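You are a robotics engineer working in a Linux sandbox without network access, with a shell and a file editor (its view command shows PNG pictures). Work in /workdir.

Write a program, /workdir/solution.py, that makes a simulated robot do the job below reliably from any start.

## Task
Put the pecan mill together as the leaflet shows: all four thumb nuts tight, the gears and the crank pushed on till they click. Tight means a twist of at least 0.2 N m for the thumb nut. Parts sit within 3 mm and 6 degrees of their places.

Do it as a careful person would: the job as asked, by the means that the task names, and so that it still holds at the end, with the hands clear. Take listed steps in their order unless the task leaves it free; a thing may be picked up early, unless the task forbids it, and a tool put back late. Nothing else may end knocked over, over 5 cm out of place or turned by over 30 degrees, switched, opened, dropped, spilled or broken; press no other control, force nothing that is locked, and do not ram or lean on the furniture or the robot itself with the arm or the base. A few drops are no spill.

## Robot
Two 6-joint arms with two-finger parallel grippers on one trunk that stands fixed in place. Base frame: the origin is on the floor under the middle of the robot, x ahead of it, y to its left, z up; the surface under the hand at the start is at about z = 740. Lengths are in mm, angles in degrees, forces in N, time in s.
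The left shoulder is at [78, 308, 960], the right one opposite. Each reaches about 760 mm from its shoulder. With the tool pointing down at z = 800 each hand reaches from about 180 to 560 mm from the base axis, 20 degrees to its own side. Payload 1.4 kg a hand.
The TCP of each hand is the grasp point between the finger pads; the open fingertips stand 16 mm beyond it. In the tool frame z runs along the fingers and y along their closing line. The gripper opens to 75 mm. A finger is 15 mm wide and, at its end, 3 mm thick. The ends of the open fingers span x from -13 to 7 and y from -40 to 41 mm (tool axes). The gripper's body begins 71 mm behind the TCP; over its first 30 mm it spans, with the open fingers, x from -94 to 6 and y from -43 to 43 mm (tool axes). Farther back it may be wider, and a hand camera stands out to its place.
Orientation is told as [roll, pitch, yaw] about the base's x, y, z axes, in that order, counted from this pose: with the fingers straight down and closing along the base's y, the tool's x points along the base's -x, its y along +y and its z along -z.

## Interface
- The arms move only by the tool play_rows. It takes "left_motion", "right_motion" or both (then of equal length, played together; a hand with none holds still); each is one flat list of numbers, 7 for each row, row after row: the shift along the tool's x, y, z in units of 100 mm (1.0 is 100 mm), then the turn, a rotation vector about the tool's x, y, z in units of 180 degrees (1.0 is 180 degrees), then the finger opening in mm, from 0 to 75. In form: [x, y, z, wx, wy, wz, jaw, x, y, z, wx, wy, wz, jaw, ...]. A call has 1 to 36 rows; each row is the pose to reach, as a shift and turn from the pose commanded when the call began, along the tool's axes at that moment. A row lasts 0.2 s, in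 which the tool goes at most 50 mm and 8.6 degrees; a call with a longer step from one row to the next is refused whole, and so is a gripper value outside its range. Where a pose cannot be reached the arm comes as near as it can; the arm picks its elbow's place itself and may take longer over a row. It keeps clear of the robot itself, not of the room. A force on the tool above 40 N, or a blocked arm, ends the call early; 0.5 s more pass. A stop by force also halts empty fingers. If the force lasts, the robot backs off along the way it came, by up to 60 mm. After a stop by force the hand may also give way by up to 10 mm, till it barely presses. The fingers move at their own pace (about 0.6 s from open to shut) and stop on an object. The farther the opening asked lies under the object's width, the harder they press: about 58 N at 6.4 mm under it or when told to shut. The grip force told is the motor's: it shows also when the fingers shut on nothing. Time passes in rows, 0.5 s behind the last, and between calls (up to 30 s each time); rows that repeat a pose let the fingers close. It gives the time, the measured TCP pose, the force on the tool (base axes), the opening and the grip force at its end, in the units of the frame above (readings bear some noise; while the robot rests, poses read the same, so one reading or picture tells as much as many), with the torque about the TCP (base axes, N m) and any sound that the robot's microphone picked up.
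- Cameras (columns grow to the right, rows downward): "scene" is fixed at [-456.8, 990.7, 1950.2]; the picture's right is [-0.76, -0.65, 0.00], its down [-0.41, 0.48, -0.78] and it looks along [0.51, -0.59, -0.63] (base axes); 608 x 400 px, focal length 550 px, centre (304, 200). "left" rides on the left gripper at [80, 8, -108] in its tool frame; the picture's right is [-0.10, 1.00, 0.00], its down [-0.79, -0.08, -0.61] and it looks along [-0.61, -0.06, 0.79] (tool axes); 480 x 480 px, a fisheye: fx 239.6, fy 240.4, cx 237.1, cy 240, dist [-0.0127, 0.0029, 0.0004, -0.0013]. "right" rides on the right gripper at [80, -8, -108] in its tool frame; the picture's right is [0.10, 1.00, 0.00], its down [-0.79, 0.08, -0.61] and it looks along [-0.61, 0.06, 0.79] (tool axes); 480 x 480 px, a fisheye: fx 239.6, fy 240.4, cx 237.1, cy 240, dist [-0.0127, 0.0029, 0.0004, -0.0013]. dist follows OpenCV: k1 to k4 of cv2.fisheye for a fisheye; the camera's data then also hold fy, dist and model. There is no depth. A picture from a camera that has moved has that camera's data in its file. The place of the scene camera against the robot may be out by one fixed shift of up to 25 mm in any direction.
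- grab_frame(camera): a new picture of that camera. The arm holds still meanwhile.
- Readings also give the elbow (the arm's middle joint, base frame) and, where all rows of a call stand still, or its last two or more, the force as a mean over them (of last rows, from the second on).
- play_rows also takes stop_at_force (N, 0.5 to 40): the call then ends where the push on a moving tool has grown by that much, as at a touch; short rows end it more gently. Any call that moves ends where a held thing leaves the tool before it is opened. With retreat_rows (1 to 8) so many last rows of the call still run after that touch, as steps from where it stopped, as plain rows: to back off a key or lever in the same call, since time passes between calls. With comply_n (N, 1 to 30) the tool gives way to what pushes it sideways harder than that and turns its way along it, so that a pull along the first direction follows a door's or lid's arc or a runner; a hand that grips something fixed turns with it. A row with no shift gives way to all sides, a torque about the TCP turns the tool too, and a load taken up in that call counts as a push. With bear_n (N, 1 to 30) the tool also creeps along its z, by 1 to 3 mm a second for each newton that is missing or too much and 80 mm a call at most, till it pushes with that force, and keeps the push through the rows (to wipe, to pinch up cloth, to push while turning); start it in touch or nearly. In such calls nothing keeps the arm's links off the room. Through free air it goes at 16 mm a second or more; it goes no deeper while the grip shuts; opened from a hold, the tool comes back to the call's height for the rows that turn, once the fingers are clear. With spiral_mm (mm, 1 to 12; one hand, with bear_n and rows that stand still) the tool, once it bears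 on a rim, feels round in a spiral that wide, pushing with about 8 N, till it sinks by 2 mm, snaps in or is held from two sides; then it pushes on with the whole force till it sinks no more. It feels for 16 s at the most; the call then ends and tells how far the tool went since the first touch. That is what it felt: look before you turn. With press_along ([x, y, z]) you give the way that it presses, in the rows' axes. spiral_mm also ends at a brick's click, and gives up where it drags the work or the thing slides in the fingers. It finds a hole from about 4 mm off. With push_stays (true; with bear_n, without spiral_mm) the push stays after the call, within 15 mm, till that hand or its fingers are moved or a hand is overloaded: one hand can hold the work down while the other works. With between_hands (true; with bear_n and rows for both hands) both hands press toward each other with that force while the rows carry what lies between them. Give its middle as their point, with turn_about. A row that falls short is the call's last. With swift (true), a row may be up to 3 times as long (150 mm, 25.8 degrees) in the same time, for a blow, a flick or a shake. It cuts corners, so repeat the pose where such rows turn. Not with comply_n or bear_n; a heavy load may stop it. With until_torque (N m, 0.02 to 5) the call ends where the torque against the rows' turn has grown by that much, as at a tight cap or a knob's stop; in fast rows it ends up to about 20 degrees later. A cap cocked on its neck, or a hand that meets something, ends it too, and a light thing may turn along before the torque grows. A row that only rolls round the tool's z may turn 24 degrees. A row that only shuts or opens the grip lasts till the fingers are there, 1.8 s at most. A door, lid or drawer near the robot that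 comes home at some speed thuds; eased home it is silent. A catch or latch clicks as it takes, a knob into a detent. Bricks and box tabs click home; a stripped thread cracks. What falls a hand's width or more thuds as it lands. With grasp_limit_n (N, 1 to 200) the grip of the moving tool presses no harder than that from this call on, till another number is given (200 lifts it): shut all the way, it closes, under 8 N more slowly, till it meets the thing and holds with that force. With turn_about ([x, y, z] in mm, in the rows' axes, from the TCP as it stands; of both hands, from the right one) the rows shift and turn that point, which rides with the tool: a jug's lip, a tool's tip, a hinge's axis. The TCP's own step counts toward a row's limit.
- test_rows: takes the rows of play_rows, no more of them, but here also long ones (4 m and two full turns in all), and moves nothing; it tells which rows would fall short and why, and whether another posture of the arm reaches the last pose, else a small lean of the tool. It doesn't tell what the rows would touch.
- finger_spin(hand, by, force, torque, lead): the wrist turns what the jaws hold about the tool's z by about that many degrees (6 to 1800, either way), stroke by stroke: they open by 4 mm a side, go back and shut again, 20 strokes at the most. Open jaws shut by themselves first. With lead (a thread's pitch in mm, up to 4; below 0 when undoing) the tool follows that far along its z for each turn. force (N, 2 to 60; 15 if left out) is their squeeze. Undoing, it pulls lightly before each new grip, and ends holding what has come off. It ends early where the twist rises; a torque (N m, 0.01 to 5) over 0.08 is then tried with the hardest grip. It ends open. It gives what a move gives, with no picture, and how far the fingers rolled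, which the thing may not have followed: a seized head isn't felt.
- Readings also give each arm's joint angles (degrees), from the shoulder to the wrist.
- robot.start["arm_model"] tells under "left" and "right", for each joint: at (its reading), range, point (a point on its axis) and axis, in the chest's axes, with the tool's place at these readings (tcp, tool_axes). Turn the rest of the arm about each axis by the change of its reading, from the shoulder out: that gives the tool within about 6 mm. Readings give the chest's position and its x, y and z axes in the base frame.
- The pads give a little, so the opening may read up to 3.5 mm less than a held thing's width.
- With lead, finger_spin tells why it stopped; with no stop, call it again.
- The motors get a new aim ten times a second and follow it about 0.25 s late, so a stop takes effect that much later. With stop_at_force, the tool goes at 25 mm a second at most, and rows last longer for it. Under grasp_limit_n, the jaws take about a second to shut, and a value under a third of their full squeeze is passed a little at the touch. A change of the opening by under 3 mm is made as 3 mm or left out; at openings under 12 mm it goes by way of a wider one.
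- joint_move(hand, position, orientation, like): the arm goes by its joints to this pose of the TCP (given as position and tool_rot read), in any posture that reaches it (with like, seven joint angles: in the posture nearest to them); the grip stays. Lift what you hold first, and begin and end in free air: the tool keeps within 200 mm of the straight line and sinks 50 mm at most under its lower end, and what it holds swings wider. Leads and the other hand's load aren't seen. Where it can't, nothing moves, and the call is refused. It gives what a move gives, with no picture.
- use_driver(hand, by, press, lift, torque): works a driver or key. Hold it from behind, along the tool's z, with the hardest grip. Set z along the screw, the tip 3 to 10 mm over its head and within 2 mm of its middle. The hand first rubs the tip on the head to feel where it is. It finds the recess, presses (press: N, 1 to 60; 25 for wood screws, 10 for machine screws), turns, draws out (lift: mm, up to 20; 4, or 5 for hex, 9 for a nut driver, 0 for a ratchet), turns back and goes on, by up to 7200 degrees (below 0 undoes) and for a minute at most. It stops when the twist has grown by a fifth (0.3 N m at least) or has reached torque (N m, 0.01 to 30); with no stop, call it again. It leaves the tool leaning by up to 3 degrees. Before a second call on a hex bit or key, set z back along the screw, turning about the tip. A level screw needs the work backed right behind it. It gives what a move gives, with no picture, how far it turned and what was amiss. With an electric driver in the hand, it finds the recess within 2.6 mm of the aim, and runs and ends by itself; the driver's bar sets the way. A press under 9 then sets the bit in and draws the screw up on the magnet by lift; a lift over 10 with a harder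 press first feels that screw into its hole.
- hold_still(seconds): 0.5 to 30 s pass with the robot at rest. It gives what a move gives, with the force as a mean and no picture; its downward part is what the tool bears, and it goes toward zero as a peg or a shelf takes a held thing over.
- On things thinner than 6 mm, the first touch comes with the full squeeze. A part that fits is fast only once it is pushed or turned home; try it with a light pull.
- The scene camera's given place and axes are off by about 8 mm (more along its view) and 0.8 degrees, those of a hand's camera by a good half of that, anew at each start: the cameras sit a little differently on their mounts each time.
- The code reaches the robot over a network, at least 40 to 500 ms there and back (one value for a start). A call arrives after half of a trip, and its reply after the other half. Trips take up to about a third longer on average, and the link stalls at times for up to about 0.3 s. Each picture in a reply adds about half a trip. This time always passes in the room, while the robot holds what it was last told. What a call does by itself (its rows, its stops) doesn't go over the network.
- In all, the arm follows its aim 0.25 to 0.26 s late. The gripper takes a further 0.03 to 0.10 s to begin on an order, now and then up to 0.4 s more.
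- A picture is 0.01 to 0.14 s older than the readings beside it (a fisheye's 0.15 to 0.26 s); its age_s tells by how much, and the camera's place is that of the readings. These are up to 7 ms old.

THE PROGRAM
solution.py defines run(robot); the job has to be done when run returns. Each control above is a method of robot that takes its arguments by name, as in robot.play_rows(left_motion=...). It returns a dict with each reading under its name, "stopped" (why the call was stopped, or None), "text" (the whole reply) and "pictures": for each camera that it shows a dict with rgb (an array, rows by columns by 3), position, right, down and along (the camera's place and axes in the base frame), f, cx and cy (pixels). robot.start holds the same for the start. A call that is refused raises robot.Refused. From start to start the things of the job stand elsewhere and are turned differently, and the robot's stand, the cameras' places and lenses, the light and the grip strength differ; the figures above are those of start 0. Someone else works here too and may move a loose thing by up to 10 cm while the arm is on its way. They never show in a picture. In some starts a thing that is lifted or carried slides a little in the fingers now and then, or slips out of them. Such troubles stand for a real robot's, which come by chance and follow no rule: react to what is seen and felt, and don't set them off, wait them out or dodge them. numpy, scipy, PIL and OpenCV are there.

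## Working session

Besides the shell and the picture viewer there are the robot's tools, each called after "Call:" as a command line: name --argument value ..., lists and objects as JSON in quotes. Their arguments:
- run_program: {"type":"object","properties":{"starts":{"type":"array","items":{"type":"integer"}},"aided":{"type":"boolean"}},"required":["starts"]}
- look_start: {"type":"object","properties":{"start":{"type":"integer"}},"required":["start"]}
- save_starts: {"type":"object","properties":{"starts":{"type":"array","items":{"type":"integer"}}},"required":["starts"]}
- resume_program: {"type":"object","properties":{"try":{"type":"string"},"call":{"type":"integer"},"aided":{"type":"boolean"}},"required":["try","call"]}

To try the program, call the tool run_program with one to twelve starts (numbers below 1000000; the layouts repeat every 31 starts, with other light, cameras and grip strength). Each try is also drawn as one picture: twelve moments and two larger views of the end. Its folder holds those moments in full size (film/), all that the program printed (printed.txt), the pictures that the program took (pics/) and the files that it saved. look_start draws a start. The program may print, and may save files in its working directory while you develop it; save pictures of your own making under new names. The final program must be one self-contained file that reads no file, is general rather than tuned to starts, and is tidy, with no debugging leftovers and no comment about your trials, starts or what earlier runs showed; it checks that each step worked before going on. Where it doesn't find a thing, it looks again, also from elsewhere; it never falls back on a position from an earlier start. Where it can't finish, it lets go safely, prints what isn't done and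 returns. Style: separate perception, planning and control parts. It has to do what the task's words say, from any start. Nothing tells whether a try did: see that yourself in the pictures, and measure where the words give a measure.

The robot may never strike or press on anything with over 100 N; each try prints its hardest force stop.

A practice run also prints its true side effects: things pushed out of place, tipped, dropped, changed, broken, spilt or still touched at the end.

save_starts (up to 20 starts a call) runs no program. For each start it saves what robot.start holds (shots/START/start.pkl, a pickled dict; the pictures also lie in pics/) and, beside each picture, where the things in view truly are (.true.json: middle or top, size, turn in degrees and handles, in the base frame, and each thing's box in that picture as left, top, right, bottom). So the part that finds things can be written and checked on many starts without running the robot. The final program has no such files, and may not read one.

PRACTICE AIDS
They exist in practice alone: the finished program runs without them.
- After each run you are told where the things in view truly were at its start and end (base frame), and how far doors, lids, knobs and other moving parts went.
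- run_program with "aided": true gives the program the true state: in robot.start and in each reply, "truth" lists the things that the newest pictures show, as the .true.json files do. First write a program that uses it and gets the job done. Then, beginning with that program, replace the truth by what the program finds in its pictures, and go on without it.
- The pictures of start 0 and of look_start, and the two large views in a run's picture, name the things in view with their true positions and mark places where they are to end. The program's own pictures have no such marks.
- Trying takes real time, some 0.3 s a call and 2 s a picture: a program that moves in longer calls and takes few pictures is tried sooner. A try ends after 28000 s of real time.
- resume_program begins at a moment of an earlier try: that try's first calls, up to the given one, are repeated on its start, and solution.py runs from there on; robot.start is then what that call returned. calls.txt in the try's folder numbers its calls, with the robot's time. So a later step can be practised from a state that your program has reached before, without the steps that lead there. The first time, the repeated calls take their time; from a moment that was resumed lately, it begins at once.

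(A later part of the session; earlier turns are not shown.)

```bash
cd /workdir; cat src/43_finder.py src/44_sights.py src/48_bench.py; cat dev/w.py
```

```text
# ---------------------------------------------------------------- perception: finding parts

PAINTS = ("grey", "silver", "black", "white", "blue", "brass", "brown", "wooden")
LAYERS = np.array([4.0, 13.0, 22.0, 31.0, 42.0])
CELL = 4.0


def ramp(value, zero, one):
    return np.clip((value - zero) / (one - zero), 0, 1)


def paint_maps(view, window=np.s_[:, :]):
    """For each pixel and each of the paints, how well they agree: from 0 to 255."""
    light, red, blue = cv2.split(view.tint(window))
    rgb = np.float32(view.rgb[window]) + 8
    bluish = np.maximum(ramp(blue, 0.4, 0.55), ramp(rgb[..., 2] / rgb[..., 0], 1.1, 1.3) * ramp(red, -0.15, -0.25))
    grey = ramp(blue, 0.05, 0.15) * ramp(blue, 0.55, 0.42) * ramp(red, -0.01, -0.08)
    black = np.maximum(grey * ramp(light, 0.0, -0.35), ramp(light, -0.7, -1.1) * ramp(blue, -0.3, -0.1) * ramp(red, 0.25, 0.1))
    white = ramp(blue, 0.02, 0.11) * (1 - bluish) * ramp(red, 0.01, -0.05) * ramp(light, -0.7, -0.25)
    brown = ramp(red + 0.55 * blue, 0.02, 0.06) * ramp(light, -0.05, -0.2) * ramp(red, 0.35, 0.25) * ramp(blue, -0.2, -0.08)
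    wooden = ramp(abs(light), 0.12, 0.35) * ramp(blue, 0.13, 0.06) * ramp(blue, -0.6, -0.4) * ramp(red, 0.4, 0.3)
    return np.uint8(255 * np.dstack([grey, grey, black, white, bluish, ramp(blue, -0.3, -0.55), brown, wooden]))


def sight_lines(view, screens, rim=0):
    """The pixels that are taken neither by the hand nor by the screens (shapes with their places on the bench)."""
    mask, there = np.zeros_like(view.open_sight, np.uint8), inv(view.camera)
    for shape, place in screens:
        mask |= silhouette(view, shape, there @ place)
    return view.open_sight & (cv2.dilate(mask, np.ones((2 * rim + 1,) * 2)) == 0)


@lru_cache(maxsize=None)
def stencils(kind, rest):
    """For each turn of a lying part, weights on the cells round it: for its paints inside it, against them beside it."""
    place, period = (kind.rests + kind.tumbles)[rest]
    half = int(np.hypot(*apply(place, kind.shape.corners)[:, :2].T).max() / CELL) + 5
    grid = np.stack(np.meshgrid(*[CELL * np.arange(-half, half + 1)] * 2, LAYERS, indexing="ij"), axis=-1)
    coats = {paint: Shape([Piece(p.corners) for p in kind.shape.pieces if p.paint == paint])
             for paint in {p.paint for p in kind.shape.pieces} - {None}}
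    found = {}
    for yaw in np.arange(0, max(period, 1), 15 if half < 22 else 10):
        points = apply(inv(spin(Z, yaw) @ place), grid.reshape(-1, 3))
        found[yaw] = []
        for paint, coat in coats.items():
            depth = coat.depth(points).reshape(grid.shape[:-1])
            inside = ramp(depth, 1.5, -1.5)
            beside = (depth.min(axis=2, keepdims=True) > 7) & (depth < 15) & inside.any(axis=(0, 1))
            weights = (inside / inside.sum() - beside / beside.sum()) / len(coats)
            found[yaw] += [(PAINTS.index(paint), layer, np.float32(weights[..., layer]))
                           for layer in range(len(LAYERS)) if weights[..., layer].any()]
    return found


Guess = namedtuple("Guess", "score kind place usual")


class PaintVotes:
    """For cells above a stretch of the bench, the share of the pictures that show each paint there."""

    def __init__(self, views, screens, low=(100, -720), high=(900, 720)):
        self.grid = bench_grid(CELL, TABLE + LAYERS, low, high).astype(np.float32)
        votes, seen = np.zeros(self.grid.shape[:-1] + (len(PAINTS),), np.float32), np.float32(0.02)
        for view in views:
            points = apply(np.float32(inv(view.camera)), self.grid)
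            pixels = view.project(points)
            weight = view.sample(pixels, np.uint8(sight_lines(view, screens)))
            weight *= (250 / np.linalg.norm(points, axis=-1)) ** 4
            votes += weight[..., None] * view.sample(pixels, paint_maps(view))
            seen = seen + weight
        self.shares = np.ascontiguousarray((votes / (255 * seen[..., None])).transpose(3, 2, 0, 1))

    def guesses(self, kind, count, fallen):
        """The likeliest spots for a kind of part; for each the ways that it may lie there, the best first."""
        rests = kind.rests + kind.tumbles * fallen
        ways = [(rest, yaw) for rest in range(len(rests)) for yaw in stencils(kind, rest)]
        scores = np.array([sum(cv2.filter2D(self.shares[paint, layer], -1, weights)
                               for paint, layer, weights in stencils(kind, rest)[yaw]) for rest, yaw in ways])
        best = scores.max(axis=0)
        peaks = np.argwhere((best >= cv2.dilate(best, np.ones((9, 9)))) & (best > 0.1))
        for i, j in peaks[np.argsort(-best[tuple(peaks.T)])[:count]]:
            near = np.s_[max(i - 4, 0):i + 5, max(j - 4, 0):j + 5]
            spots = self.grid[near][:, :, 0, :2].reshape(-1, 2)
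            guesses = [Guess(score[near].max(), kind, flat_pose(*spots[score[near].argmax()], yaw, TABLE) @ rests[rest].place, rest == 0)
                       for (rest, yaw), score in zip(ways, scores)]
            yield sorted((g for g in guesses if g.score > 0.6 * best[i, j]), key=lambda g: -g.score)


def screens_for(view, things):
    there = inv(view.camera)
    return [view.hand] + [(shape, there @ place, 1.0) for shape, place in things]


def near_things(things, spot, reach=170):
    return [(shape, place) for shape, place in things if np.linalg.norm(apply(place, shape.centre) - spot) < shape.radius + reach]


def best_views(views, shape, place, things, count):
    """The pictures that show a thing the largest and least hidden."""
    points = apply(place, shape.centre + 0.6 * (shape.corners[::len(shape.corners) // 8] - shape.centre))
    rated = []
    for view in views:
        camera = view.camera
        clear = view.sample(view.project(apply(inv(camera), points)), np.uint8(view.open_sight))[:] > 0
        for screen, at in things:
            clear &= ~screen.hides(apply(inv(at), points), apply(inv(at), camera[:3, 3]), 3.0)
        rated.append(clear.mean() ** 2 / np.linalg.norm(camera[:3, 3] - points.mean(axis=0)))
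    return [views[k] for k in np.argsort(rated)[::-1][:count] if rated[k] > 1 / 900]


def paint_match(view, shape, place, screens):
    """By how much more a shape's paints show within its outline than round it."""
    whole = silhouette(view, shape, place)
    window = cv2.dilate(whole, np.ones((13, 13)))
    x, y, w, h = cv2.boundingRect(window)
    crop, sight = np.s_[y:y + h, x:x + w], view.open_sight.copy()
    for screen, at, _ in screens[1:]:
        sight &= (silhouette(view, screen, at) == 0) | (at[2, 3] > place[2, 3])
    around = (window > cv2.dilate(whole, np.ones((5, 5))))[crop] & sight[crop]
    if not around.any():
        return 0.0
    maps, matches = paint_maps(view, crop) / 255, []
    for paint in {p.paint for p in shape.pieces} - {None}:
        within = (silhouette(view, shape, place, [p for p in shape.pieces if p.paint == paint]) & sight)[crop] > 0
        if within.any():
            shown = maps[..., PAINTS.index(paint)]
            matches.append(shown[within].mean() - shown[around].mean())
    return np.mean(matches or [0.0])


Find = namedtuple("Find", "score kind place sightings")


def measure(kind, start, views, screens, calibration):
    """Fits a lying part in several pictures at once, and rates how well it matches them: above 1 is a match."""
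    shape, place = kind.shape, start
    doubts = [calibration.doubt(view, start) for view in views]
    for reach, sideways, yaw in ((9, 6, 6), (4, 1.5, 1.5)):
        loose = bench_doubt(place, sideways, min(sideways, kind.lift), yaw)
        fits = [search_shape(view, shape, inv(view.camera) @ place, doubt + loose, hidden, reach)
                for view, doubt, hidden in zip(views, doubts, screens)]
        measures = [(view.camera @ fit.place, (fit_noise(fit) + doubt) / (fit.score + 0.01) ** 2)
                    for view, fit, doubt in zip(views, fits, doubts)]
        place = merge(start, bench_doubt(start, 20, kind.lift, 20, 0.02), measures)
        if np.mean(sorted(fit.score for fit in fits)[-3:]) < 0.55 * kind.pass_mark:
            return Find(0.0, kind, start, [])
    best = sorted(zip(views, fits, screens), key=lambda seen: -seen[1].score)[:3]
    score = np.mean([fit.score + 0.3 * paint_match(view, shape, fit.place, hidden) for view, fit, hidden in best])
    return Find(score / kind.pass_mark, kind, place, list(zip(views, fits)))


def examine(guesses, views, things, calibration):
    """Tries the ways that a part may lie at a spot against the edges in the best pictures."""
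    kind, spot = guesses[0].kind, guesses[0].place
    things = near_things(things, spot[:3, 3])
    views = best_views(views, kind.shape, spot, things, 5)
    if len(views) < 2:
        return Find(0.0, kind, spot, [])
    screens = [screens_for(view, things) for view in views]

    def promise(guess):
        return 0.5 * guess.score + 0.05 * guess.usual + np.mean([
            likely_shifts(view, kind.shape, inv(view.camera) @ guess.place, hidden, 9, 1)[0][1]
            for view, hidden in zip(views[:3], screens)])

    rivals, finds = sorted(guesses[:60 if kind.small else 24], key=promise, reverse=True) if len(guesses) > 1 else guesses, []
    while rivals and len(finds) < (7 if kind.small else 3) and (not finds or finds[0][0].score > 0):
        finds.append((measure(kind, rivals[0].place, views, screens, calibration), rivals[0]))
        rivals = [g for g in rivals if gap(g.place, finds[-1][1].place @ kind.turns)[1].min() > 40]
    return max(finds, key=lambda tried: tried[0].score * (1 + 0.04 * tried[1].usual))[0]


def overlaps(kind, place, things):
    core = apply(place, kind.shape.centre + 0.7 * (kind.balls[:, :3] - kind.shape.centre))
    return any(np.mean(shape.depth(apply(inv(at), core)) < 7) > 0.3 for shape, at in near_things(things, place[:3, 3], 60))


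def find_parts(kind, count, fallen, votes, views, things, calibration):
    """Up to so many matches or near matches for a kind of part, apart from the things that are known."""
    finds = []
    for guesses in votes.guesses(kind, 8 + 4 * count, fallen):
        taken = things + [(kind.shape, find.place) for find in finds if find.score > 1.08]
        if len(taken) == len(things) + count:
            break
        if not overlaps(kind, guesses[0].place, taken):
            finds.append(examine(guesses, views, taken, calibration))
    chosen = []
    for find in sorted(finds, key=lambda find: -find.score):
        if find.score > 0.75 and not overlaps(kind, find.place, things + [(kind.shape, other.place) for other in chosen]):
            chosen.append(find)
    return chosen[:count]


def bare_share(views, screens):
    """For each cell of the bench, the share of the pictures that show nothing there but wood or the screens."""
    grid = bench_grid(CELL)[:, :, 0]
    votes = seen = 0.1
    for view in views:
        light, red, blue = cv2.split(view.tint(np.s_[:, :]))
        rough = cv2.morphologyEx(light, cv2.MORPH_GRADIENT, np.ones((3, 3)))
        bare = ramp(rough, 0.22, 0.12) * ramp(abs(blue + 0.05), 0.2, 0.13) * ramp(abs(red + 0.5 * blue), 0.07, 0.04)
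        points = apply(inv(view.camera), grid)
        pixels = view.project(points)
        weight = view.sample(pixels, np.uint8(sight_lines(view, screens, 5))) * np.minimum(1, 330 / np.linalg.norm(points, axis=-1)) ** 4
        votes, seen = votes + weight * view.sample(pixels, cv2.erode(bare, np.ones((3, 3)))), seen + weight
    return votes / seen
# ---------------------------------------------------------------- perception: taking stock, and close looks

def take_stock(views, wanted, bench, calibration, around=None, reach=220):
    """Looks for so many parts of each kind, all over the bench or round a spot.

    Returns the finds, and the spots at which something nearly matched.
    """
    things = [thing for thing in bench.things() if thing[0] is not CRADLE or not set(ROLLERS) & set(wanted)] + [(CHEST, np.eye(4))]
    window = () if around is None else (around[:2] - reach, around[:2] + reach)
    votes, found, doubtful = PaintVotes(views, [things[0], things[-1]], *window), [], []
    for kind, count in wanted.items():
        finds = find_parts(kind, count, kind in bench.handled, votes, views, things, calibration)
        sure = [find for find in finds if find.score > 1]
        found, things = found + sure, things + [(kind.shape, find.place) for find in sure]
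        doubtful += [find.place[:3, 3] for find in finds if find.score <= 1]
    return found, doubtful


def settle(finds, calibration):
    """Calibrates the arms on found parts as well, and gives the places that follow."""
    marks = [Landmark(find.place, find.kind.lift) for find in finds]
    for mark, find in zip(marks, finds):
        for view, fit in find.sightings:
            if fit.score > 0.45:
                calibration.add(view, mark, fit)
    calibration.solve(3)
    return [mark.place for mark in marks]


def least_seen(views, bench, count, around=None):
    """The free spots within reach, or round a spot, that the pictures show the worst."""
    grid, things = bench_grid(CELL, TABLE + 10)[:, :, 0], bench.things() + [(CHEST, np.eye(4))]
    seen = 0.0
    for view in views:
        points = apply(inv(view.camera), grid)
        seen = seen + view.sample(view.project(points), np.uint8(sight_lines(view, things))) / np.linalg.norm(points, axis=-1) ** 4
    near = np.min([np.linalg.norm(CELLS - arm_base(side)[:2], axis=-1) for side in SIGNS], axis=0) < 750
    near &= around is None or np.linalg.norm(CELLS - around[:2], axis=-1) < 170
    taken = np.any([footprint(thing) for thing in things[:-1]], axis=0)
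    free = near & (distance_transform_edt(~bench.top) < 120 / CELL) & (distance_transform_edt(~taken) > 12 / CELL)
    seen = np.where(free & (bench.clutter[0][0].depth(grid.reshape(-1, 3) + 40 * Z).reshape(free.shape) > 0), seen, np.inf)
    for _ in range(count):
        spot = grid[np.unravel_index(seen.argmin(), seen.shape)]
        seen = np.where(np.linalg.norm(grid - spot, axis=-1) < 130, np.inf, seen)
        yield spot


def sight_part(view, kind, place, things, doubt):
    """Where a part is, near a place, by one picture from close by; and how well it matches: above 1 is a match."""
    screens = screens_for(view, near_things(things, place[:3, 3]))
    fit = search_shape(view, kind.shape, inv(view.camera) @ place, doubt, screens, 24)
    score = (fit.score + 0.3 * paint_match(view, kind.shape, fit.place, screens)) / kind.pass_mark
    note(view, f"{kind.name} {score:.2f} {fit.count}", (kind.shape, fit.place, screens))  #D
    return merge(place, doubt, [(view.camera @ fit.place, fit_noise(fit))]), score


def sight_held(view, kind, tool, doubt, usual):
    """The hand's pose in the axes of the part that it holds, its match, and whether the part has slid in the fingers.

    The doubt says how far the given pose may be out along the camera's line of sight, and in its lean.
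    """
    def doubts(across, along, lean):
        carry = adjoint(tool @ spin(Y, -36))
        return carry @ spread(across, 0.5, along, 1.5, lean, 1.5) @ carry.T

    guess, screens = inv(tool @ view.arm.mount), [view.hand]
    reaches, doubt = ((4, 3, 2), 0.25) if kind.small else ((10, 6, 3, 2), min(doubt, 1))
    best = kept = fit_shape(view, kind.shape, guess, doubts(2, 1.4 * doubt, 3 * doubt), screens, reaches)
    for angle in (0, 12, -12, 24, -24, 36, -36)[:1 if kind.small else 7] if kept.score < 0.85 * usual else ():
        turned = inv(view.arm.mount) @ spin(Y, angle) @ inv(tool)
        slid = search_shape(view, kind.shape, turned, doubts(6, 0.5, 1) if kind.small else doubts(6, 6, 6), screens, 20)
        step = pose_step(view.arm.mount @ kept.place @ inv(view.arm.mount @ slid.place))
        if abs(step[1]) < 3 and np.linalg.norm(step[[0, 2, 4]]) > 3:
            best = max(best, slid._replace(score=slid.score - 0.08 - abs(angle) / 600), key=lambda fit: fit.score)
    return inv(view.arm.mount @ best.place), best.score, best is not kept


def sight_grip(view, kind, grip, tool, fingers, things):
    """The pose of another hand, which stands at a tool pose, in the axes of the part that it holds; and its match."""
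    doubt = adjoint(grip) @ (spread(4, 2, 4, 1, 1, 1) if kind.small else spread(5, 1, 5, 1.5, 5, 1.5)) @ adjoint(grip).T
    seen, match = max((sight_part(view, kind, tool @ spin(Y, angle) @ inv(grip), things + [(fingers, tool)], doubt)
                       for angle in (0, 7, -7, 14, -14)[:1 if kind.small else 5]), key=lambda sight: sight[1])
    return inv(seen) @ tool, match


FRAME_WITH_HOPPER = Shape(frame_pieces() + [piece.moved(shift(z=TOP)) for piece in hopper_pieces()], 4.0)


def sight_mill(view, bench, calibration, held=(), sideways=3.0, yaw=1.0):
    """Where the mill stands by one picture from close by, and how well it matches."""
    shape = FRAME_WITH_HOPPER if HOPPER_SEAT in bench.seated else FRAME
    screens = screens_for(view, near_things(bench.things(HOPPER_SEAT)[1:], bench.mill[:3, 3]) + list(held))
    guess, doubt = inv(view.camera) @ bench.mill, calibration.doubt(view, bench.mill) + bench_doubt(bench.mill, sideways, 0.5, yaw)
    fit = fit_shape(view, shape, guess, doubt, screens, (8, 5, 3, 2, 2))
    for angle in (0, -4 * yaw, 4 * yaw):
        if fit.score < 0.55:
            start = likely_shifts(view, shape, guess @ spin(Z, angle), screens, 36, 1)[0][0]
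            fit = max(fit, fit_shape(view, shape, guess, 4 * doubt, screens, (10, 6, 3, 2, 2), start), key=lambda f: f.score)
    note(view, f"mill {fit.score:.2f} {fit.count}", (shape, fit.place, screens), *[(s, inv(view.camera) @ p, [view.hand]) for s, p in held])  #D
    return view.camera @ fit.place, fit.score
# ---------------------------------------------------------------- planning: what is known of the bench

CELLS = bench_grid(CELL)[:, :, 0, :2]


def cell_of(points):
    index = np.round((points[..., :2] - CELLS[0, 0]) / CELL).astype(int)
    return tuple(np.clip(index[..., k], 0, CELLS.shape[k] - 1) for k in (0, 1))


def footprint(*things):
    """The cells within the convex outline of shapes at their places."""
    rows, columns = cell_of(np.vstack([apply(place, shape.corners) for shape, place in things]))
    return cv2.fillConvexPoly(np.zeros(CELLS.shape[:2], np.uint8), cv2.convexHull(np.int32(np.c_[columns, rows])), 1) > 0


def opened(cells, size):
    return cv2.morphologyEx(np.uint8(cells), cv2.MORPH_OPEN, np.ones((size, size))) > 0


class Clutter:
    """Whatever else stands on the bench, as an obstacle. Wide things are taken to rise away from the robot."""

    def __init__(self, covered):
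        height = np.float32(opened(covered, 9))[::2, ::2]
        for row in range(1, len(height)):
            height[row] *= min(1, row) * np.minimum(height[row - 1] + 4 * CELL, 270)
        levels = np.arange(1, 330, 2 * CELL)
        self.distance = np.float16(2 * CELL * distance_transform_edt(height[..., None] < levels) - CELL)
        self.corners = np.array([[*CELLS[0, 0], TABLE], [*CELLS[-1, -1], TABLE + 270]])

    def depth(self, points):
        rows, columns = cell_of(points)
        levels = np.clip(np.round((points[:, 2] - TABLE) / (2 * CELL)).astype(int), 0, self.distance.shape[2] - 1)
        return self.distance[rows // 2, columns // 2, levels]


def grounded(kind, place):
    """A measured place of a part, raised if it has the part sunk in the bench."""
    return shift(z=max(0.0, TABLE - apply(place, kind.shape.corners)[:, 2].min())) @ place


class Part:
    def __init__(self, kind, place):
        self.kind, self.place = kind, grounded(kind, place)
        self.tried = []  # tool poses at which it has not been taken well
        self.put_back = 0  # how often it has been laid down again for want of a sure hold

    @property
    def doubt(self):
        return bench_doubt(self.place, 6, self.kind.lift, 4)


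class Bench:
    """The mill's place, the places of its seated parts in its axes, the loose parts, and what else takes up room."""

    def __init__(self, mill):
        self.mill, self.seated, self.turned, self.loose, self.cradles = mill, {}, {}, [], []
        self.fixed, self.shunned = [], []  # parts that cannot be moved aside, and places of the mill that have not served
        self.spurned, self.handled = [], set()  # arms and grips that have not served, and kinds that may have fallen
        self.covered, self.top, self.clutter = np.zeros(CELLS.shape[:2], bool), np.zeros(CELLS.shape[:2], bool), []

    def add(self, kind, place):
        self.loose.append(Part(kind, place))
        if kind in ROLLERS and place[2, 3] > TABLE + 23.5:
            self.cradles.append((CRADLE, flat_pose(*place[:2, 3], heading(place[:3, 1]) - 90, place[2, 3])))
            self.match_rollers()

    def match_rollers(self):
        """Rollers that share a cradle point the same way, which the silver one's long shaft shows best."""
        pair = [part for kind in ROLLERS for part in self.loose if part.kind is kind and part.place[2, 3] > TABLE + 23.5]
        if len(pair) == 2 and pair[0].place[:3, 1] @ pair[1].place[:3, 1] < -0.9:
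            pair[0].place = pair[0].place @ spin(Z, 180)

    def lacking(self, *held):
        """How many parts of each kind are not accounted for."""
        known = [thing.kind for thing in [*self.loose, *self.seated, *held]]
        return {kind: count - known.count(kind) for kind, count in KIT.items() if count > known.count(kind)}

    def things(self, *without):
        """Shapes with their places, but for some loose parts or seats."""
        return ([(FRAME, self.mill)] + self.cradles
                + [(seat.kind.shape, self.mill @ place) for seat, place in self.seated.items() if seat not in without]
                + [(part.kind.shape, part.place) for part in self.loose if part not in without])

    def obstacles(self, *without):
        return [(ROBOT, np.eye(4))] + self.things(*without)

    def chart(self, bare):
        """Takes note of the cells that do not look bare. Between and behind the known things there surely is bench."""
        things = self.things()
        self.top |= footprint(*things, *[(shape, shift(150, 100 * i) @ place) for shape, place in things for i in SIGNS])
        self.covered = opened(~bare, 2)
        self.clutter = [(Clutter(self.covered & ~footprint(*things)), np.eye(4))]

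    def room(self, without=(), kept_free=False):
        """For each cell the distance to the nearest thing; the bench is taken to end just beyond its sure part."""
        taken = self.covered | kept_free | (distance_transform_edt(~self.top) > 12 / CELL)
        for thing in self.things(*without):
            taken |= footprint(thing)
        return CELL * distance_transform_edt(~taken)
# dev wrapper
import pickle,time,traceback,glob,io,sys
np.set_printoptions(precision=1,suppress=True,linewidth=250)
class DEV: calls=0; t=0; pics=0; shop=None; truth={}; resume=None; skip=(); aided=False; last=None
class DevStop(BaseException): pass
def count_call(reply):
    DEV.calls+=1
    if reply: DEV.t=reply['time']; DEV.t0=getattr(DEV,'t0',DEV.t)
    if reply and DEV.t-DEV.t0>getattr(DEV,'limit',2700): raise DevStop('time')
def _f(x):
    if isinstance(x,(list,tuple)): return '['+' '.join(_f(y) for y in x)+']'
    if isinstance(x,np.ndarray): return '['+' '.join(f'{v:.1f}' for v in x.ravel())+']'
    return str(x)
def log(*a,trace=False):
    s=f'{DEV.t:5.0f} '+' '.join(_f(x) for x in a)
    if trace: s+=' @'+'>'.join(f.name for f in traceback.extract_tb(sys.exc_info()[2])[1:])
    open('log.txt','a').write(s+'\n')
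    if a[0]=='TROUBLE':
        DEV.troubles=getattr(DEV,'troubles',0)+1
        if DEV.troubles>getattr(DEV,'patience',9): raise DevStop('troubles')
def note(v,tag,*items):
    im=cv2.resize(np.clip(v.rgb[:,:,::-1]*1.15,0,255).astype(np.uint8),None,fx=2,fy=2,interpolation=cv2.INTER_CUBIC)
    for k,it in enumerate(items):
        p,t=visible_edges(v,it[0],it[1],it[2] if len(it)>2 else ())
        for u,w in (v.project(apply(it[1],p))+.5)*2-.5: cv2.circle(im,(int(u*8),int(w*8)),5,[(0,255,0),(255,255,0),(255,0,255)][k%3],-1,cv2.LINE_AA,3)
    cv2.putText(im,f'{DEV.t:.0f} {tag}',(5,25),0,.8,(255,255,255),2); cv2.imwrite(f'n{DEV.t:04.0f}_{DEV.pics:03d}.jpg',im,[1,80]); DEV.pics+=1
def _truth(shop,names):
    if not DEV.aided: return []
    DEV.calls+=1; t=shop.link.robot.grab_frame(camera='scene')['truth']; t=t['things'] if isinstance(t,dict) else t
    return [x for x in t if any(n in x['name'] for n in names)]
def true_mill_now(shop): return [(t['centre'],t['yaw'],t['tilt']) for t in _truth(shop,['mill frame'])]
def true_seat(shop,seat,stop):
    T=_truth(shop,['mill frame',seat.kind.name]); f=[t for t in T if 'frame' in t['name']]
    if not f: return ''
    W=flat_pose(*f[0]['centre'][:2],f[0]['yaw'],740)@shift(0,4,0); want=apply(stop,seat.kind.shape.centre)
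    c=[(apply(inv(W),t['centre']),round(wrap(t['yaw']-f[0]['yaw'])),t['tilt'],t['foot_top_z']) for t in T if t is not f[0]]
    return ['TRUE',min(c,key=lambda c:np.linalg.norm(c[0]-want))] if c else ''
def true_all(shop,kind): return [(t['centre'],t['yaw'],t['tilt']) for t in _truth(shop,[kind.name])]
def true_nut(shop,seat): return true_seat(shop,seat,seat.place)
def _named():
    G=globals(); N={n:v for n,v in G.items() if isinstance(v,(Kind,Seat,Shape))}
    for k,s in enumerate(LEAFLET): N[f'L{k}']=s
    for n,v in list(N.items()):
        if isinstance(v,Kind): N[n+'.shape']=v.shape
    N.update({n:v for n,v in G.items() if isinstance(v,type)and v.__module__==Kind.__module__}); return N
def _save(shop,k):
    ids={id(v):n for n,v in _named().items()}; ids[id(shop.link.robot)]='robot'
    class P(pickle.Pickler):
        def persistent_id(s,o): return ids.get(id(o))
    r=shop.link.reply; shop.link.reply={k:v for k,v in r.items() if k not in('pictures','truth')}
    import zlib; b=io.BytesIO(); P(b).dump((shop,DEV.calls)); open(f'state{k:02d}.z','wb').write(zlib.compress(b.getvalue(),1)); shop.link.reply=r
def _load(robot,fn):
    import zlib; N=_named(); N['robot']=robot
    class U(pickle.Unpickler):
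        def persistent_load(s,n): return N[n]
    return U(io.BytesIO(zlib.decompress(open(fn,'rb').read()))).load()
def dev_begin(robot,shop,left):
    DEV.aided='truth' in robot.start; DEV.n=len(left)
    if DEV.resume:
        run_,k=DEV.resume; shop,DEV.calls=_load(robot,glob.glob(f'/workdir/runs/{run_}*/state{k:02d}.z')[0]); left=left[k:]
    return shop,left
def dev_step(shop,left):
    while left[0][1].__name__ in DEV.skip and len(left)>1: left.pop(0)
    if DEV.n-len(left)==2 and getattr(DEV,'drops',0) and int(abs(sum(shop.link.robot.start['left_position']))*10)%DEV.drops==0: dev_drops(shop)
    k=DEV.n-len(left); log('STEP',k,left[0][0],'calls',DEV.calls,'cpu',round(time.process_time()))
    if k: _save(shop,k)
    if k==getattr(DEV,'until',99): dev_end(shop); raise Trouble('dev stop')
def dev_drops(shop):
    b=shop.bench; _print('DROPTEST')
    for kind in (NUT,BLACK_GEAR,GUARD,NUT):
        try:
            cand=[(any_picks(shop.arms,p,b.obstacles(p)+b.clutter),p) for p in b.loose if p.kind is kind and p.place[2,2]>.99]
            holds=min((h for h,p in cand if h),key=lambda h:h[0].cost,default=None)
            if not holds: continue
            hand=take(shop,holds[0]); room=b.room([],footprint((LANE,b.mill))); ok=(CELLS[...,0]>300)&(CELLS[...,0]<560)&(abs(CELLS[...,1]-250*hand.side)<220)
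            spot=CELLS[np.unravel_index((room*ok).argmax(),room.shape)]
            T=np.array([flat_pose(*spot,y,TABLE+95)@spin(X,a)@hand.hold.grip.tool for a in (110,80,60) for y in range(0,360,20)])
            s=strain(hand.arm,T[:,None],OPEN,b.obstacles()+b.clutter,8)+np.arange(len(T))//18*3
            if s.min()<np.inf: shop.go(hand,T[s.argmin()])
            log('DROP',kind.name,spot,s.argmin()//18); hand.grip(hand.width+15); hand.hold=None; hand.play([hand.aim]*8); log('  fell',true_all(shop,kind))
            shop.search([hand.tool[:3,3]])
        except Trouble as e:
            log('DROPTROUBLE',e)
            with suppress(Trouble): recover(shop,e,1)
def dev_attempt(shop,left):
    try: attempt(shop,*left[0][1:])
    except Trouble as e:
        log('FAILED',left[0][0],e); _print('FAILED',left[0][0],str(e)[:80]); DEV.troubles=0; DEV.failed=getattr(DEV,'failed',0)+1
        if DEV.failed>2 or not shop.bench: raise
    left.pop(0); return True
def dev_end(shop):
    import resource; log('END cpu',round(time.process_time()),'MB',resource.getrusage(0).ru_maxrss//1024)
_print=print
def print(*a):
    if not str(a[0]).startswith('Trying'): _print(str(a[0])[:(160 if not str(a[0]).startswith(' ') else 700)])
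_Shop=Shop; _run=run
def run(robot):
    global Shop
    if DEV.resume:
        i=Shop.__init__; Shop.__init__=lambda s,r:None
    try: _run(robot)
    except DevStop as e: log('DEVSTOP',e); print('DEVSTOP',e); dev_end(None)
    except Exception: log('CRASH',traceback.format_exc()); print(traceback.format_exc()[-600:])
```

```bash
cd /workdir; cat src/00_head.py src/45_kit.py; grep -n "def hand_balls" -B22 -A22 src/2*.py | cut -d- -f3- | head -70; cat dev/ed.py dev/st.py; grep -h END runs/041*/log.txt; grep -l test_rows dev/* runs/*/calls.txt 2>/dev/null | head
```

```text
"""Puts the pecan mill together as its leaflet shows."""

from collections import namedtuple
from contextlib import suppress
from functools import cached_property, lru_cache
from itertools import islice

import cv2
import numpy as np
from scipy.ndimage import distance_transform_edt
from scipy.spatial import ConvexHull
from scipy.spatial.distance import cdist
from scipy.spatial.transform import Rotation
# ---------------------------------------------------------------- planning: how parts are held and where they go

Grip = namedtuple("Grip", "tool width cost")
Rest = namedtuple("Rest", "place period")  # a part's place over a spot of the bench, and the turn that leaves it alike
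SPINS = np.array([spin(Z, a) for a in range(0, 360, 15)])
FINGER_PADS = ((-3, 0, 0), (-1, 0, 8))


def carried(poses, balls):
    """The balls at each of the poses."""
    centres = balls[:, :3] @ poses[..., :3, :3].swapaxes(-1, -2) + poses[..., None, :3, 3]
    return np.concatenate([centres, np.broadcast_to(balls[:, 3:], centres.shape[:-1] + (1,))], axis=-1)


def pinches(spot, closing, width, pads=FINGER_PADS, cost=0.0, either_way=False):
    """Grips with the pads on a spot of a part, closing along an axis, the fingers coming from all round it."""
    y = unit(closing)
    x = unit(np.cross(y, Z if abs(y[2]) < 0.9 else X))
    base = pose(spot, np.c_[x, y, np.cross(x, y)])
    return [Grip(base @ spin(Z, flip) @ spin(Y, angle) @ shift(*np.negative(pad)), width, cost + pad[2] / 16)
            for flip in ((0, 180) if either_way else (0,)) for angle in range(0, 360, 10) for pad in pads]


class Kind:
    """A kind of part: its shape, the turns that leave it alike, the ways that it can lie, and the grips that it allows."""

    def __init__(self, name, pieces, turns, rests, grips, pass_mark, weight, pitch=2.0, lift=0.3, skew_limit=12, margin=0.3, tips=()):
        self.name, self.shape, self.turns, self.rests = name, Shape(pieces, pitch), np.array(turns), rests
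        self.tumbles = [self._tipped(angle) for angle in tips]  # the ways that it may lie after a fall
        self.pass_mark, self.weight, self.lift, self.skew_limit = pass_mark, weight, lift, skew_limit
        self.small = self.shape.radius < 30  # too small for a picture to tell its distance and its lean
        skin = Shape(pieces, 7.0).outline(1e4 * unit((1, 2, 3)))[0]
        self.balls = np.c_[skin, np.full(len(skin), 1.5)]
        self.grips = [grip for grip in grips if self._clears(grip, margin)]
        lying = carried(rests[0].place @ np.array([g.tool for g in self.grips]), hand_balls(40))
        self.handy = (lying[..., 2] - lying[..., 3]).min(axis=1) > 1.5  # the grips that the bench top leaves room for

    def _tipped(self, angle):
        place = spin(X, angle) @ shift(*-self.shape.centre)
        return Rest(shift(z=-apply(place, self.shape.corners)[:, 2].min()) @ place, 360 * (angle < 180))

    def _clears(self, grip, margin):
        """True if the open fingers come to a grip without touching the part."""
        ways = (carried(grip.tool @ shift(z=-back), hand_balls(grip.width + 6)) for back in (0, 7, 14, 21, 28, 36))
        return all(np.min(self.shape.depth(balls[:, :3]) - balls[:, 3]) > margin for balls in ways)


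@lru_cache(maxsize=None)
def hand_balls(jaw):
    """Balls (x, y, z, radius; tool axes) that fill the fingers, the gripper's body and its camera."""
    balls = []
    sections = np.array(FINGER[::-1])
    for z in (14, 11, 7, 3, -1, -5, -10, -15, -21, -28, -36, -46, -58):
        back, front, thick = [np.interp(z, sections[:, 0], sections[:, k]) for k in (1, 2, 3)]
        for x in np.linspace(back + thick / 2, front - thick / 2, 5):
            balls += [(x, side * (jaw + thick) / 2, z, thick / 2) for side in SIGNS]
    balls += [(x, y, -82, 17) for x in (-82, -56, -30, -5) for y in (-32, -11, 11, 32)]
    balls += [(-44, 0, z, 38) for z in (-110, -135, -166)] + [(x, 0, -110, 13) for x in (5, 20, 35, 50, 65)]
    return np.array(balls + [(80, y, -108, 22) for y in (-8, 8)])


def bearing_kind(paint, height, notched_on_top):
    grips = [g for x, cost in ((0, 0), (-8, 0.3), (8, 0.3), (-32, 2), (32, 2))
             for g in pinches((x, 0, height - 7), Y, 10, ((-3, 0, 8),), cost)]
    grips += [g for x in (-32, 32) for g in pinches((x, 0, height / 2), Z, height, ((0, 0, 12),), 2, True)]
    rests = [Rest(shift(), 180), Rest(shift(y=height / 2, z=5) @ LEVEL, 360)]
    return Kind(f"{paint} bearing", bearing_pieces(paint, height, notched_on_top), SPINS[::12], rests, grips, 0.76, 0.2,
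                lift=3, skew_limit=48)


def roller_kind(name, paint, crank_end):
    ends = [Grip(pose((dx, 0, 23.5), np.diag([-1, 1, -1])) @ spin(Z, flip), 65, 0) for flip in (0, 180) for dx in (-3, 0, 3)]
    return Kind(name, roller_pieces(paint, crank_end), [spin(Y, a) for a in range(0, 360, 6)],
                [Rest(shift(z=z), 360) for z in (29, 18)], ends + pinches((0, 0, 0), X, 36, ((-3, 0, 2),), 1), 0.63, 3.0, lift=4)


def hopper_kind():
    wall = pinches((0, -35.5, 48), (0, 0.984, 0.179), 3.2, ((-3, 0, 2),), either_way=True)
    grips = wall + [g._replace(tool=spin(Z, 90) @ g.tool) for g in wall]
    return Kind("hopper", hopper_pieces(), SPINS[::12], [Rest(shift(), 180)], grips, 0.7, 3.4, pitch=3)


def box_kind():
    spots = [((i * 33.9, y, 34), X, cost) for i in SIGNS for y, cost in ((-22, 0), (38, 0.5))]
    spots += [((i * 17, y, 35), Y, cost) for i in SIGNS for y, cost in ((-39.4, 0.5), (56.4, 1))]
    grips = [g for spot, closing, cost in spots for g in pinches(spot, closing, 3.2, ((-3, 0, 3),), cost, True)]
    return Kind("catch box", box_pieces(), SPINS[:1], [Rest(shift(), 360)], grips, 0.64, 0.8, pitch=3, margin=2.5)


def pushed_box_kind():
    """The catch box with, for grips, the poses in which open fingers touch its front on both sides of the knob, or shut ones the knob."""
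    both = [(g, -41, 47) for a in (-25, 0, 25) for g in pinches((0, 0, 18), turn(Y, a) @ X, 36, ((0, 0, 15),), abs(a) / 80, True)]
    shut = [(g, -58.3, 31) for a in range(0, 180, 30) for g in pinches((0, 0, 19), turn(Y, a) @ X, -4, ((0, 0, 15),), 1.2, True)]
    shut += [(g._replace(tool=spin(X, a) @ g.tool), -58.3, 31) for a in (20, 30)
             for g in pinches((0, 0, 19), Y, -4, ((0, 0, 15),), 1.2, True) if g.tool[2, 2] < -0.7]
    pushes = []
    for grip, front, height in both + shut:
        if grip.tool[1, 2] > 0.3 and grip.tool[2, 2] < 0:
            balls = carried(grip.tool, hand_balls(grip.width + 6))
            reach = (balls[:, 1] + balls[:, 3])[balls[:, 2] < height].max()
            pushes.append(Grip(shift(y=front - 0.5 - reach) @ grip.tool, grip.width, grip.cost - 15 / 16))
    return Kind("catch box", box_pieces(), SPINS[:1], [Rest(shift(), 360)], pushes, 0.64, 0.0, pitch=3)


def head_on(grip, degrees=31):
    """True for a grip on a hub that can push hard along the hub's axis."""
    return grip.tool[2, 2] < -np.cos(np.radians(degrees)) and np.hypot(*grip.tool[:2, 3]) < 12


def gear_kind(paint, weight):
    grips = [g for g in pinches((0, 0, 16), Y, 20, ((-1, 0, 9), (0, 0, 11), (0, 0, 13))) if head_on(g)]
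    grips += [g for g in pinches((0, 0, 4.5), Y, 42, ((0, 0, 10),), 2) if g.tool[2, 2] > 0.1]
    return Kind(f"{paint} gear", gear_pieces(paint), SPINS, [Rest(shift(), 0)], grips, 0.72, weight, tips=(90, 134, 180))


def crank_kind():
    rests = [Rest(shift(y=30, z=12.3) @ spin(X, 2.8) @ spin(Y, 85 * i) @ shift(z=-20), 360) for i in SIGNS] + [Rest(shift(y=30), 360)]
    grips = [g._replace(cost=g.cost + 2 + 2 * g.tool[2, 2]) for a in range(0, 180, 45) for z in (13, 15)
             for g in pinches((0, 0, z), turn(Z, a) @ Y, 21, ((0, 0, 10),), (z - 13) / 4, True) if head_on(g, 95)]
    grips += pinches((0, -31, 2.5), Z, 4, ((0, 0, 10),), 1, True)
    return Kind("crank", crank_pieces(), SPINS[:1], rests, grips, 0.76, 0.8, margin=1.5)


def frame_kind():
    webs = [g for i in SIGNS for y in (-20, -10, 0, 10, 20) for z in (112, 124, 137)
            for g in pinches((47 * i, y, z), X, 6, ((-3, 0, 0),), (abs(y) + z - 112) / 40, True)]
    walls = [g for x, y in STUDS for z in (115, 135) for g in pinches((x, y, z), Y, 18, ((-3, 0, 0),), 1.5, True)]
    return Kind("mill frame", frame_pieces(), SPINS[:1], [Rest(shift(), 360)], webs + walls, 0.5, 25.0, pitch=4)


def knob_grips(height, width):
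    return [g for a in (0, 30, 60) for g in pinches((0, 0, height), turn(Z, a) @ Y, width)]


def guard_kind():
    grips = knob_grips(37, 13.6) + [g for g in pinches((0, 21, 2), Z, 4, ((0, 0, 9),), 2, True) if g.tool[1, 2] < -0.6]
    return Kind("finger guard", guard_pieces(), SPINS[::6], [Rest(shift(), 90)], grips, 0.76, 0.3, tips=(114,))


def nut_kind():
    grips = pinches((0, 0, 11), Y, 26, ((0, 0, 7), (0, 0, 10)))
    grips += [g for g in pinches((0, 0, 11), Y, 26, ((0, 0, 12),), 1) if g.tool[2, 2] > 0.5]
    return Kind("thumb nut", nut_pieces(), SPINS, [Rest(shift(), 0)], grips, 0.97, 0.1, tips=(35, 90, 180))


MILL, BOX, HOPPER, CRANK = frame_kind(), box_kind(), hopper_kind(), crank_kind()
WHITE, BLUE = bearing_kind("white", 25, True), bearing_kind("blue", 34.5, False)
BLACK_ROLLER, SILVER_ROLLER = roller_kind("black roller", "black", False), roller_kind("silver roller", "silver", True)
ROLLERS = BLACK_ROLLER, SILVER_ROLLER
BLACK_GEAR, BRASS_GEAR = gear_kind("black", 0.3), gear_kind("brass", 1.0)
GUARD, NUT = guard_kind(), nut_kind()
LID = Kind("hopper lid", lid_pieces(), SPINS[::6], [Rest(shift(), 90)], knob_grips(31, 24), 0.76, 0.3)
KIT = {BLUE: 2, BRASS_GEAR: 1, BLACK_GEAR: 1, HOPPER: 1, LID: 1, BLACK_ROLLER: 1, SILVER_ROLLER: 1, CRANK: 1, GUARD: 1, NUT: 4,
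       BOX: 1, WHITE: 2}  # those that are easiest to tell come first
PLAY = {BOX: 8.0, WHITE: 7.0, BLUE: 7.0, HOPPER: 6.0, NUT: 4.5, BLACK_GEAR: 9.0, BRASS_GEAR: 9.0, CRANK: 9.0}  # mm short, yet in


class Seat:
    """A part's place in the mill's axes, the way that it comes from (up to where it is free), how far short of its
    place it stops before it is screwed or pressed home, the grips that serve, and by how much it must come from above."""

    def __init__(self, kind, place, lead, short=0.0, serves=lambda grip: True, rise=0.0):
        self.kind, self.place, self.out, self.lead = kind, place, unit(lead), np.linalg.norm(lead) - short
        self.hover = (self.lead + 12) * self.out + rise * Z  # where the hand takes aim
        self.serves, self.serving = serves, np.array([serves(grip) for grip in kind.grips])
        self.play = PLAY.get(kind, 3.5)
        self.twist = 9.0 if kind in (BLACK_GEAR, BRASS_GEAR) else 1.5  # degrees, to and fro, where it catches
        self.stops = shift(*short * self.out) @ place @ (SPINS if kind is CRANK else kind.turns)


BOX_START = Seat(BOX, shift(0, -66, 7.5), -52 * Y, rise=16)
BOX_SEAT = Seat(BOX, shift(0, -22.3, 8), -47 * Y)
BOX_PUSH = Seat(pushed_box_kind(), BOX_SEAT.place, -52 * Y)
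WHITE_SEATS = [Seat(WHITE, shift(0, y, SILL), 68 * Z) for y in (SLOT_Y, -SLOT_Y)]
ROLLER_SEATS = [Seat(kind, shift(x, 0, AXLE_Z), 45 * Z) for kind, x in zip(ROLLERS, (-AXLE_X, AXLE_X))]
BLUE_SEATS = [Seat(BLUE, shift(0, y, AXLE_Z), 43 * Z) for y in (SLOT_Y, -SLOT_Y)]
HOPPER_SEAT = Seat(HOPPER, shift(z=TOP), 28 * Z)
NUT_SEATS = [Seat(NUT, shift(x, y, TOP + PLATE + 1), 24 * Z, 7) for x, y in STUDS]
PRESS_SEATS = [Seat(BLACK_GEAR, shift(-AXLE_X, -55, AXLE_Z) @ LEVEL, -26 * Y, 3, head_on),
               Seat(BRASS_GEAR, shift(AXLE_X, -55, AXLE_Z) @ LEVEL, -43 * Y, 3, head_on),
               Seat(CRANK, shift(AXLE_X, -75, AXLE_Z) @ LEVEL, -24 * Y, 3, lambda grip: head_on(grip, 75))]
GUARD_SEAT = Seat(GUARD, shift(z=157), 61 * Z)
LID_SEAT = Seat(LID, shift(z=202), 20 * Z)
LEAFLET = [BOX_SEAT, *WHITE_SEATS, *ROLLER_SEATS, *BLUE_SEATS, HOPPER_SEAT, *NUT_SEATS, *PRESS_SEATS, GUARD_SEAT, LID_SEAT]
import glob
def ed(old,new,count=1):
    hits=[f for f in glob.glob('/workdir/src/*.py')+['/workdir/dev/w.py'] if old in open(f).read()]
    assert len(hits)==1,(old[:60],hits)
    s=open(hits[0]).read(); assert count==0 or s.count(old)==count,(old[:60],s.count(old))
    open(hits[0],'w').write(s.replace(old,new))
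def fn(name,new,indent=''):
    """replace a whole def/class by name"""
    import re
    pat=re.compile(r'^'+indent+r'(def|class) '+name+r'\b.*?(?=^\s*\n(?:\s*\n)*(?:'+(r' {0,%d}'%len(indent))+r')\S|\Z)',re.S|re.M)
    hits=[f for f in glob.glob('/workdir/src/*.py') if pat.search(open(f).read())]
    assert len(hits)==1,(name,hits)
    s=open(hits[0]).read(); assert len(pat.findall(s))==1,name
    open(hits[0],'w').write(pat.sub(lambda m:new.strip('\n')+'\n' if new.strip() else '',s))
# load a dev state offline:  shop=state('033_start96',2)
import sys,glob,types,os
os.chdir('/workdir')
M=types.ModuleType('solution'); sys.modules['solution']=M
src='\n'.join(open(f).read() for f in sorted(glob.glob('/workdir/src/*.py')))+open('/workdir/dev/w.py').read()
exec(compile(src,'sol','exec'),globals())
def log(*a,**k): print(*[_f(x) for x in a])
def note(*a): pass
print=_print
def state(run,k): return _load(None,glob.glob(f'/workdir/runs/{run}*/state{k:02d}.z')[0])[0]
 4810 END cpu 382 MB 458
 4159 END cpu 204 MB 496
 4808 END cpu 421 MB 453
 2936 END cpu 129 MB 576
 4804 END cpu 354 MB 424
 4802 END cpu 266 MB 391
 4806 END cpu 854 MB 483
 2850 END cpu 136 MB 501
 3577 END cpu 315 MB 554
 3885 END cpu 197 MB 530
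 4805 END cpu 297 MB 414
 3341 END cpu 118 MB 647
dev/probe.py
dev/probe2.py
runs/004_start14/calls.txt
runs/031_start82/calls.txt
runs/035_start95/calls.txt
runs/035_start96/calls.txt
runs/036_start105/calls.txt
runs/039_start1/calls.txt
runs/039_start14/calls.txt
runs/039_start28/calls.txt
```

```bash
cd /workdir; grep -h "STOP" runs/041*/log.txt | sed -e 's/.*\] \[\(.*\)\]$/\1/' | sed -e 's/[0-9.]\+/N/g' | cut -c1-230 | sort | uniq -c | sort -rn | head -20; sed -n 300,303p runs/041_start133/calls.txt | cut -c1-400; ls dev
```

```text
     14 stopped in row N (left hand): the held thing left the tool; the commanded pose is now the measured one
      6 right hand out of reach, approached as far as the arm can: row N (row N: joint N at its end (N is at the shoulder); short by N mm and N degrees) stops so far: N, the hardest at N N
      6  N DEVSTOP time
      5 stops so far: N, the hardest at N N stopped in row N (right hand): the arm was blocked; the commanded pose is now the measured one
      5 stopped in row N (right hand): the held thing left the tool; the commanded pose is now the measured one
      5 left hand out of reach, approached as far as the arm can: row N (row N: the arm would meet the other arm; short by N mm and N degrees)
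      4 right hand out of reach, approached as far as the arm can: row N (row N: the arm would meet the other arm; short by N mm and N degrees)
      4 left hand out of reach, approached as far as the arm can: row N (row N: joint N at its end (N is at the shoulder); short by N mm and N degrees)
      3 stops so far: N, the hardest at N N stopped in row N (right hand): the force on the tool passed its limit at N N (the readings are from after the stop); the commanded pose is now the measured one
      2 stops so far: N, the hardest at N N stopped in row N (left hand): the held thing left the tool; the commanded pose is now the measured one
      2 stops so far: N stopped in row N (right hand): the arm was blocked; the commanded pose is now the measured one
      2 stops so far: N stopped in row N (left hand): the held thing left the tool; the commanded pose is now the measured one
      2 left hand out of reach, approached as far as the arm can: row N (row N: the arm would meet the robot's body; short by N mm and N degrees)
      2 left hand out of reach, approached as far as the arm can: row N (row N: the arm would meet the other arm; short by N mm and N degrees) stops so far: N, the hardest at N N
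      1 stops so far: N stopped in row N (right hand): the arm was blocked (hand on something outside); the commanded pose is now the measured one
      1 right hand out of reach, approached as far as the arm can: row N (row N: the arm would meet the robot's body; short by N mm and N degrees)
      1 left hand out of reach, approached as far as the arm can: row N (row N: the arm can't take that pose from this posture; short by N mm and N degrees) stops so far: N, the hardest at N N
300 602.4 s play_rows
301 606.8 s play_rows
302 614.6 s play_rows
303 614.7 s grab_frame
a1.py
a2.py
a3.py
a4.py
a5.py
aside.py
b1.py
base.py
cam.py
d1.py
dat.py
dry.py
e1.py
e10.py
e11.py
e12.py
e13.py
e14.py
e15.py
e2.py
e3.py
e4.py
e5.py
e6.py
e7.py
e8.py
e9.py
ed.py
f1.py
f2.pkl
f2.py
fa.py
fa2.py
g1.py
g2.py
g3.py
g4.py
g5.py
g6.py
g7.py
held1.py
held2.py
held3.py
held4.py
heldlib.py
heldref0.pkl
heldref1.pkl
heldset.pkl
heldset.py
heldtrue.pkl
hf4.6.pkl
hf5.0.pkl
hf5.3.pkl
hf5.6.pkl
hf6.0.pkl
hf6.4.pkl
i1.py
i2.py
inv.py
inv2.py
k1.py
k2.pkl
k2.py
k3.py
lib.py
m1.pkl
m1.py
m2.pkl
m2.py
m3.py
mouth.py
names.py
off.py
p1.py
p2.pkl
p2.py
p3.py
p4.py
pa.py
pb.py
pc.py
pd.py
pick.py
pics.py
probe.py
probe2.py
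q.py
r1.py
showp.py
side.py
st.py
t1.py
t2.py
t3.py
t4.py
t5.py
t6.py
t7.py
t8.py
tl.sh
w.py
x.py
y.py
z.py
```

```bash
cd /workdir; cat dev/probe.py; cat dev/probe2.py | head -30; grep -h -i "probe\|would" runs/039*/log.txt runs/039*/printed.txt 2>/dev/null | cut -c1-330 | head -14
```

```text
import re,pickle
def run(robot):
    link=Link(robot); hands=[Hand(link,n) for n in SIDES]
    for h in hands: h.travel([PARK],40)
    h=hands[0]; print(robot.start['chest position'])
    q0=np.array([52,15,138,-36,145,30.]); s=''
    for jaw in (29.,):
      for j in range(6):
        for d in (-30,-12,12,30) if j else (0,-30,-12,12):
            q=q0.copy(); q[j]+=d
            mid=np.array([47,6,110,-10,131,16.])
            way=np.vstack([np.linspace(h.aim,mid,13)[1:],np.linspace(mid,q,25)[1:]])
            t=robot.test_rows(**{h.name+'_motion':h.rows(way,np.full(36,jaw))})['text']
            m=re.search(r'row (\d+): ([^;)]*)',t)
            s+=f'{j}{d:+d}:'+(f'{m.group(1)}{m.group(2)[-6:]} ' if m else 'ok ')
    print(s)
import re,pickle
def log(*a,**k): pass
def count_call(r): pass
def allb(side,q,jaw):
    return np.concatenate([carried(chain(side,q)[1],hand_balls(jaw)),arm_balls(side,q)],axis=-2)
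def sample(side,rng,lo,hi):
    while True:
        T=np.tile(np.eye(4),(200,1,1)); T[:,:3,:3]=Rotation.random(200,rng).as_matrix(); T[:,:3,3]=rng.uniform(lo,hi,(200,3))
        q=solve(side,T); ok=(leeway(q)>5)&(T[:,2,2]<0.2)
        if ok.any(): return q[ok][0]
def dist(a,b): return (cdist(a[:,:3],b[:,:3])-a[:,3:]-b[:,3]).min()
def run(robot):
    link=Link(robot); hands=[Hand(link,n) for n in SIDES]
    for h in hands: h.travel([PARK],40)
    L,R=hands; rng=np.random.default_rng(int(abs(robot.start['left_position'][0])*10)); out=[]; body=[]
    while len(out)<110:
        qa=sample(1,rng,(340,-100,830),(560,100,1100)); qb=sample(-1,rng,(340,-100,830),(560,100,1100))
        ja,jb=rng.choice([4,24,40,70],2); A=allb(1,qa,ja)
        sw=np.arange(-60,15,.5); Q=qb+sw[:,None]*np.eye(6)[0]; d=np.array([dist(A,b) for b in allb(-1,Q,jb)])
        if d[0]<100 or d.min()>-25: continue
        i0=np.argmax(d<90); i1=np.argmax(d<-25); way=np.linspace(Q[i0],Q[i1],29)
        wl=np.vstack([np.linspace(L.aim,qa,5)[1:],np.tile(qa,(32,1))]); wr=np.vstack([np.linspace(R.aim,Q[0],6)[1:],np.linspace(Q[0],Q[i0],4)[1:-1],way])
        try: t=robot.test_rows(left_motion=L.rows(wl,np.full(36,float(ja))),right_motion=R.rows(wr,np.full(36,float(jb))))['text']
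        except robot.Refused as e: t='refused '+str(e)
        out.append((qa,wr,ja,jb,t))
    while len(body)<70:
        q=sample(1,rng,(60,-100,800),(330,520,1250)); q0=np.array([10,15,90,50,90,0.]); q0[3:]=q[3:]
        way=np.vstack([np.linspace(L.aim,q0,7)[1:],np.linspace(q0,q,31)[1:]])
        try: t=robot.test_rows(left_motion=L.rows(way,np.full(36,20.)))['text']
        except robot.Refused as e: t='refused '+str(e)
right hand would fall short: row 20, 21, 22, 23, 24, 25, 26, 27, 28, 29, 30, 31, 32, 33, 34, 35, 36 (row 20: the arm would meet the other arm; short by 5.0 mm and 0.0 degrees; another posture of the arm reaches the last pose)
right hand would fall short: row 30, 31, 32, 33, 34, 35, 36 (row 30: the arm would meet the other arm; short by 5.0 mm and 1.0 degrees; another posture of the arm reaches the last pose)
left hand would fall short: row 4, 5, 6, 7, 8, 9, 10, 11, 12, 13, 14, 15, 16, 17, 18, 19, 20, 21, 22, 23, 24, 25, 26, 27, 28, 29, 30, 31, 32, 33, 34, 35, 36 (row 4: joint 4 at its end (1 is at the shoulder); short by 158.0 mm and 241.0 degrees; another posture of the arm reaches the last pose)
right hand would fall short: row 35, 36 (row 35: the arm would meet the other arm; short by 6.0 mm and 1.0 degrees; another posture of the arm reaches the last pose)
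```

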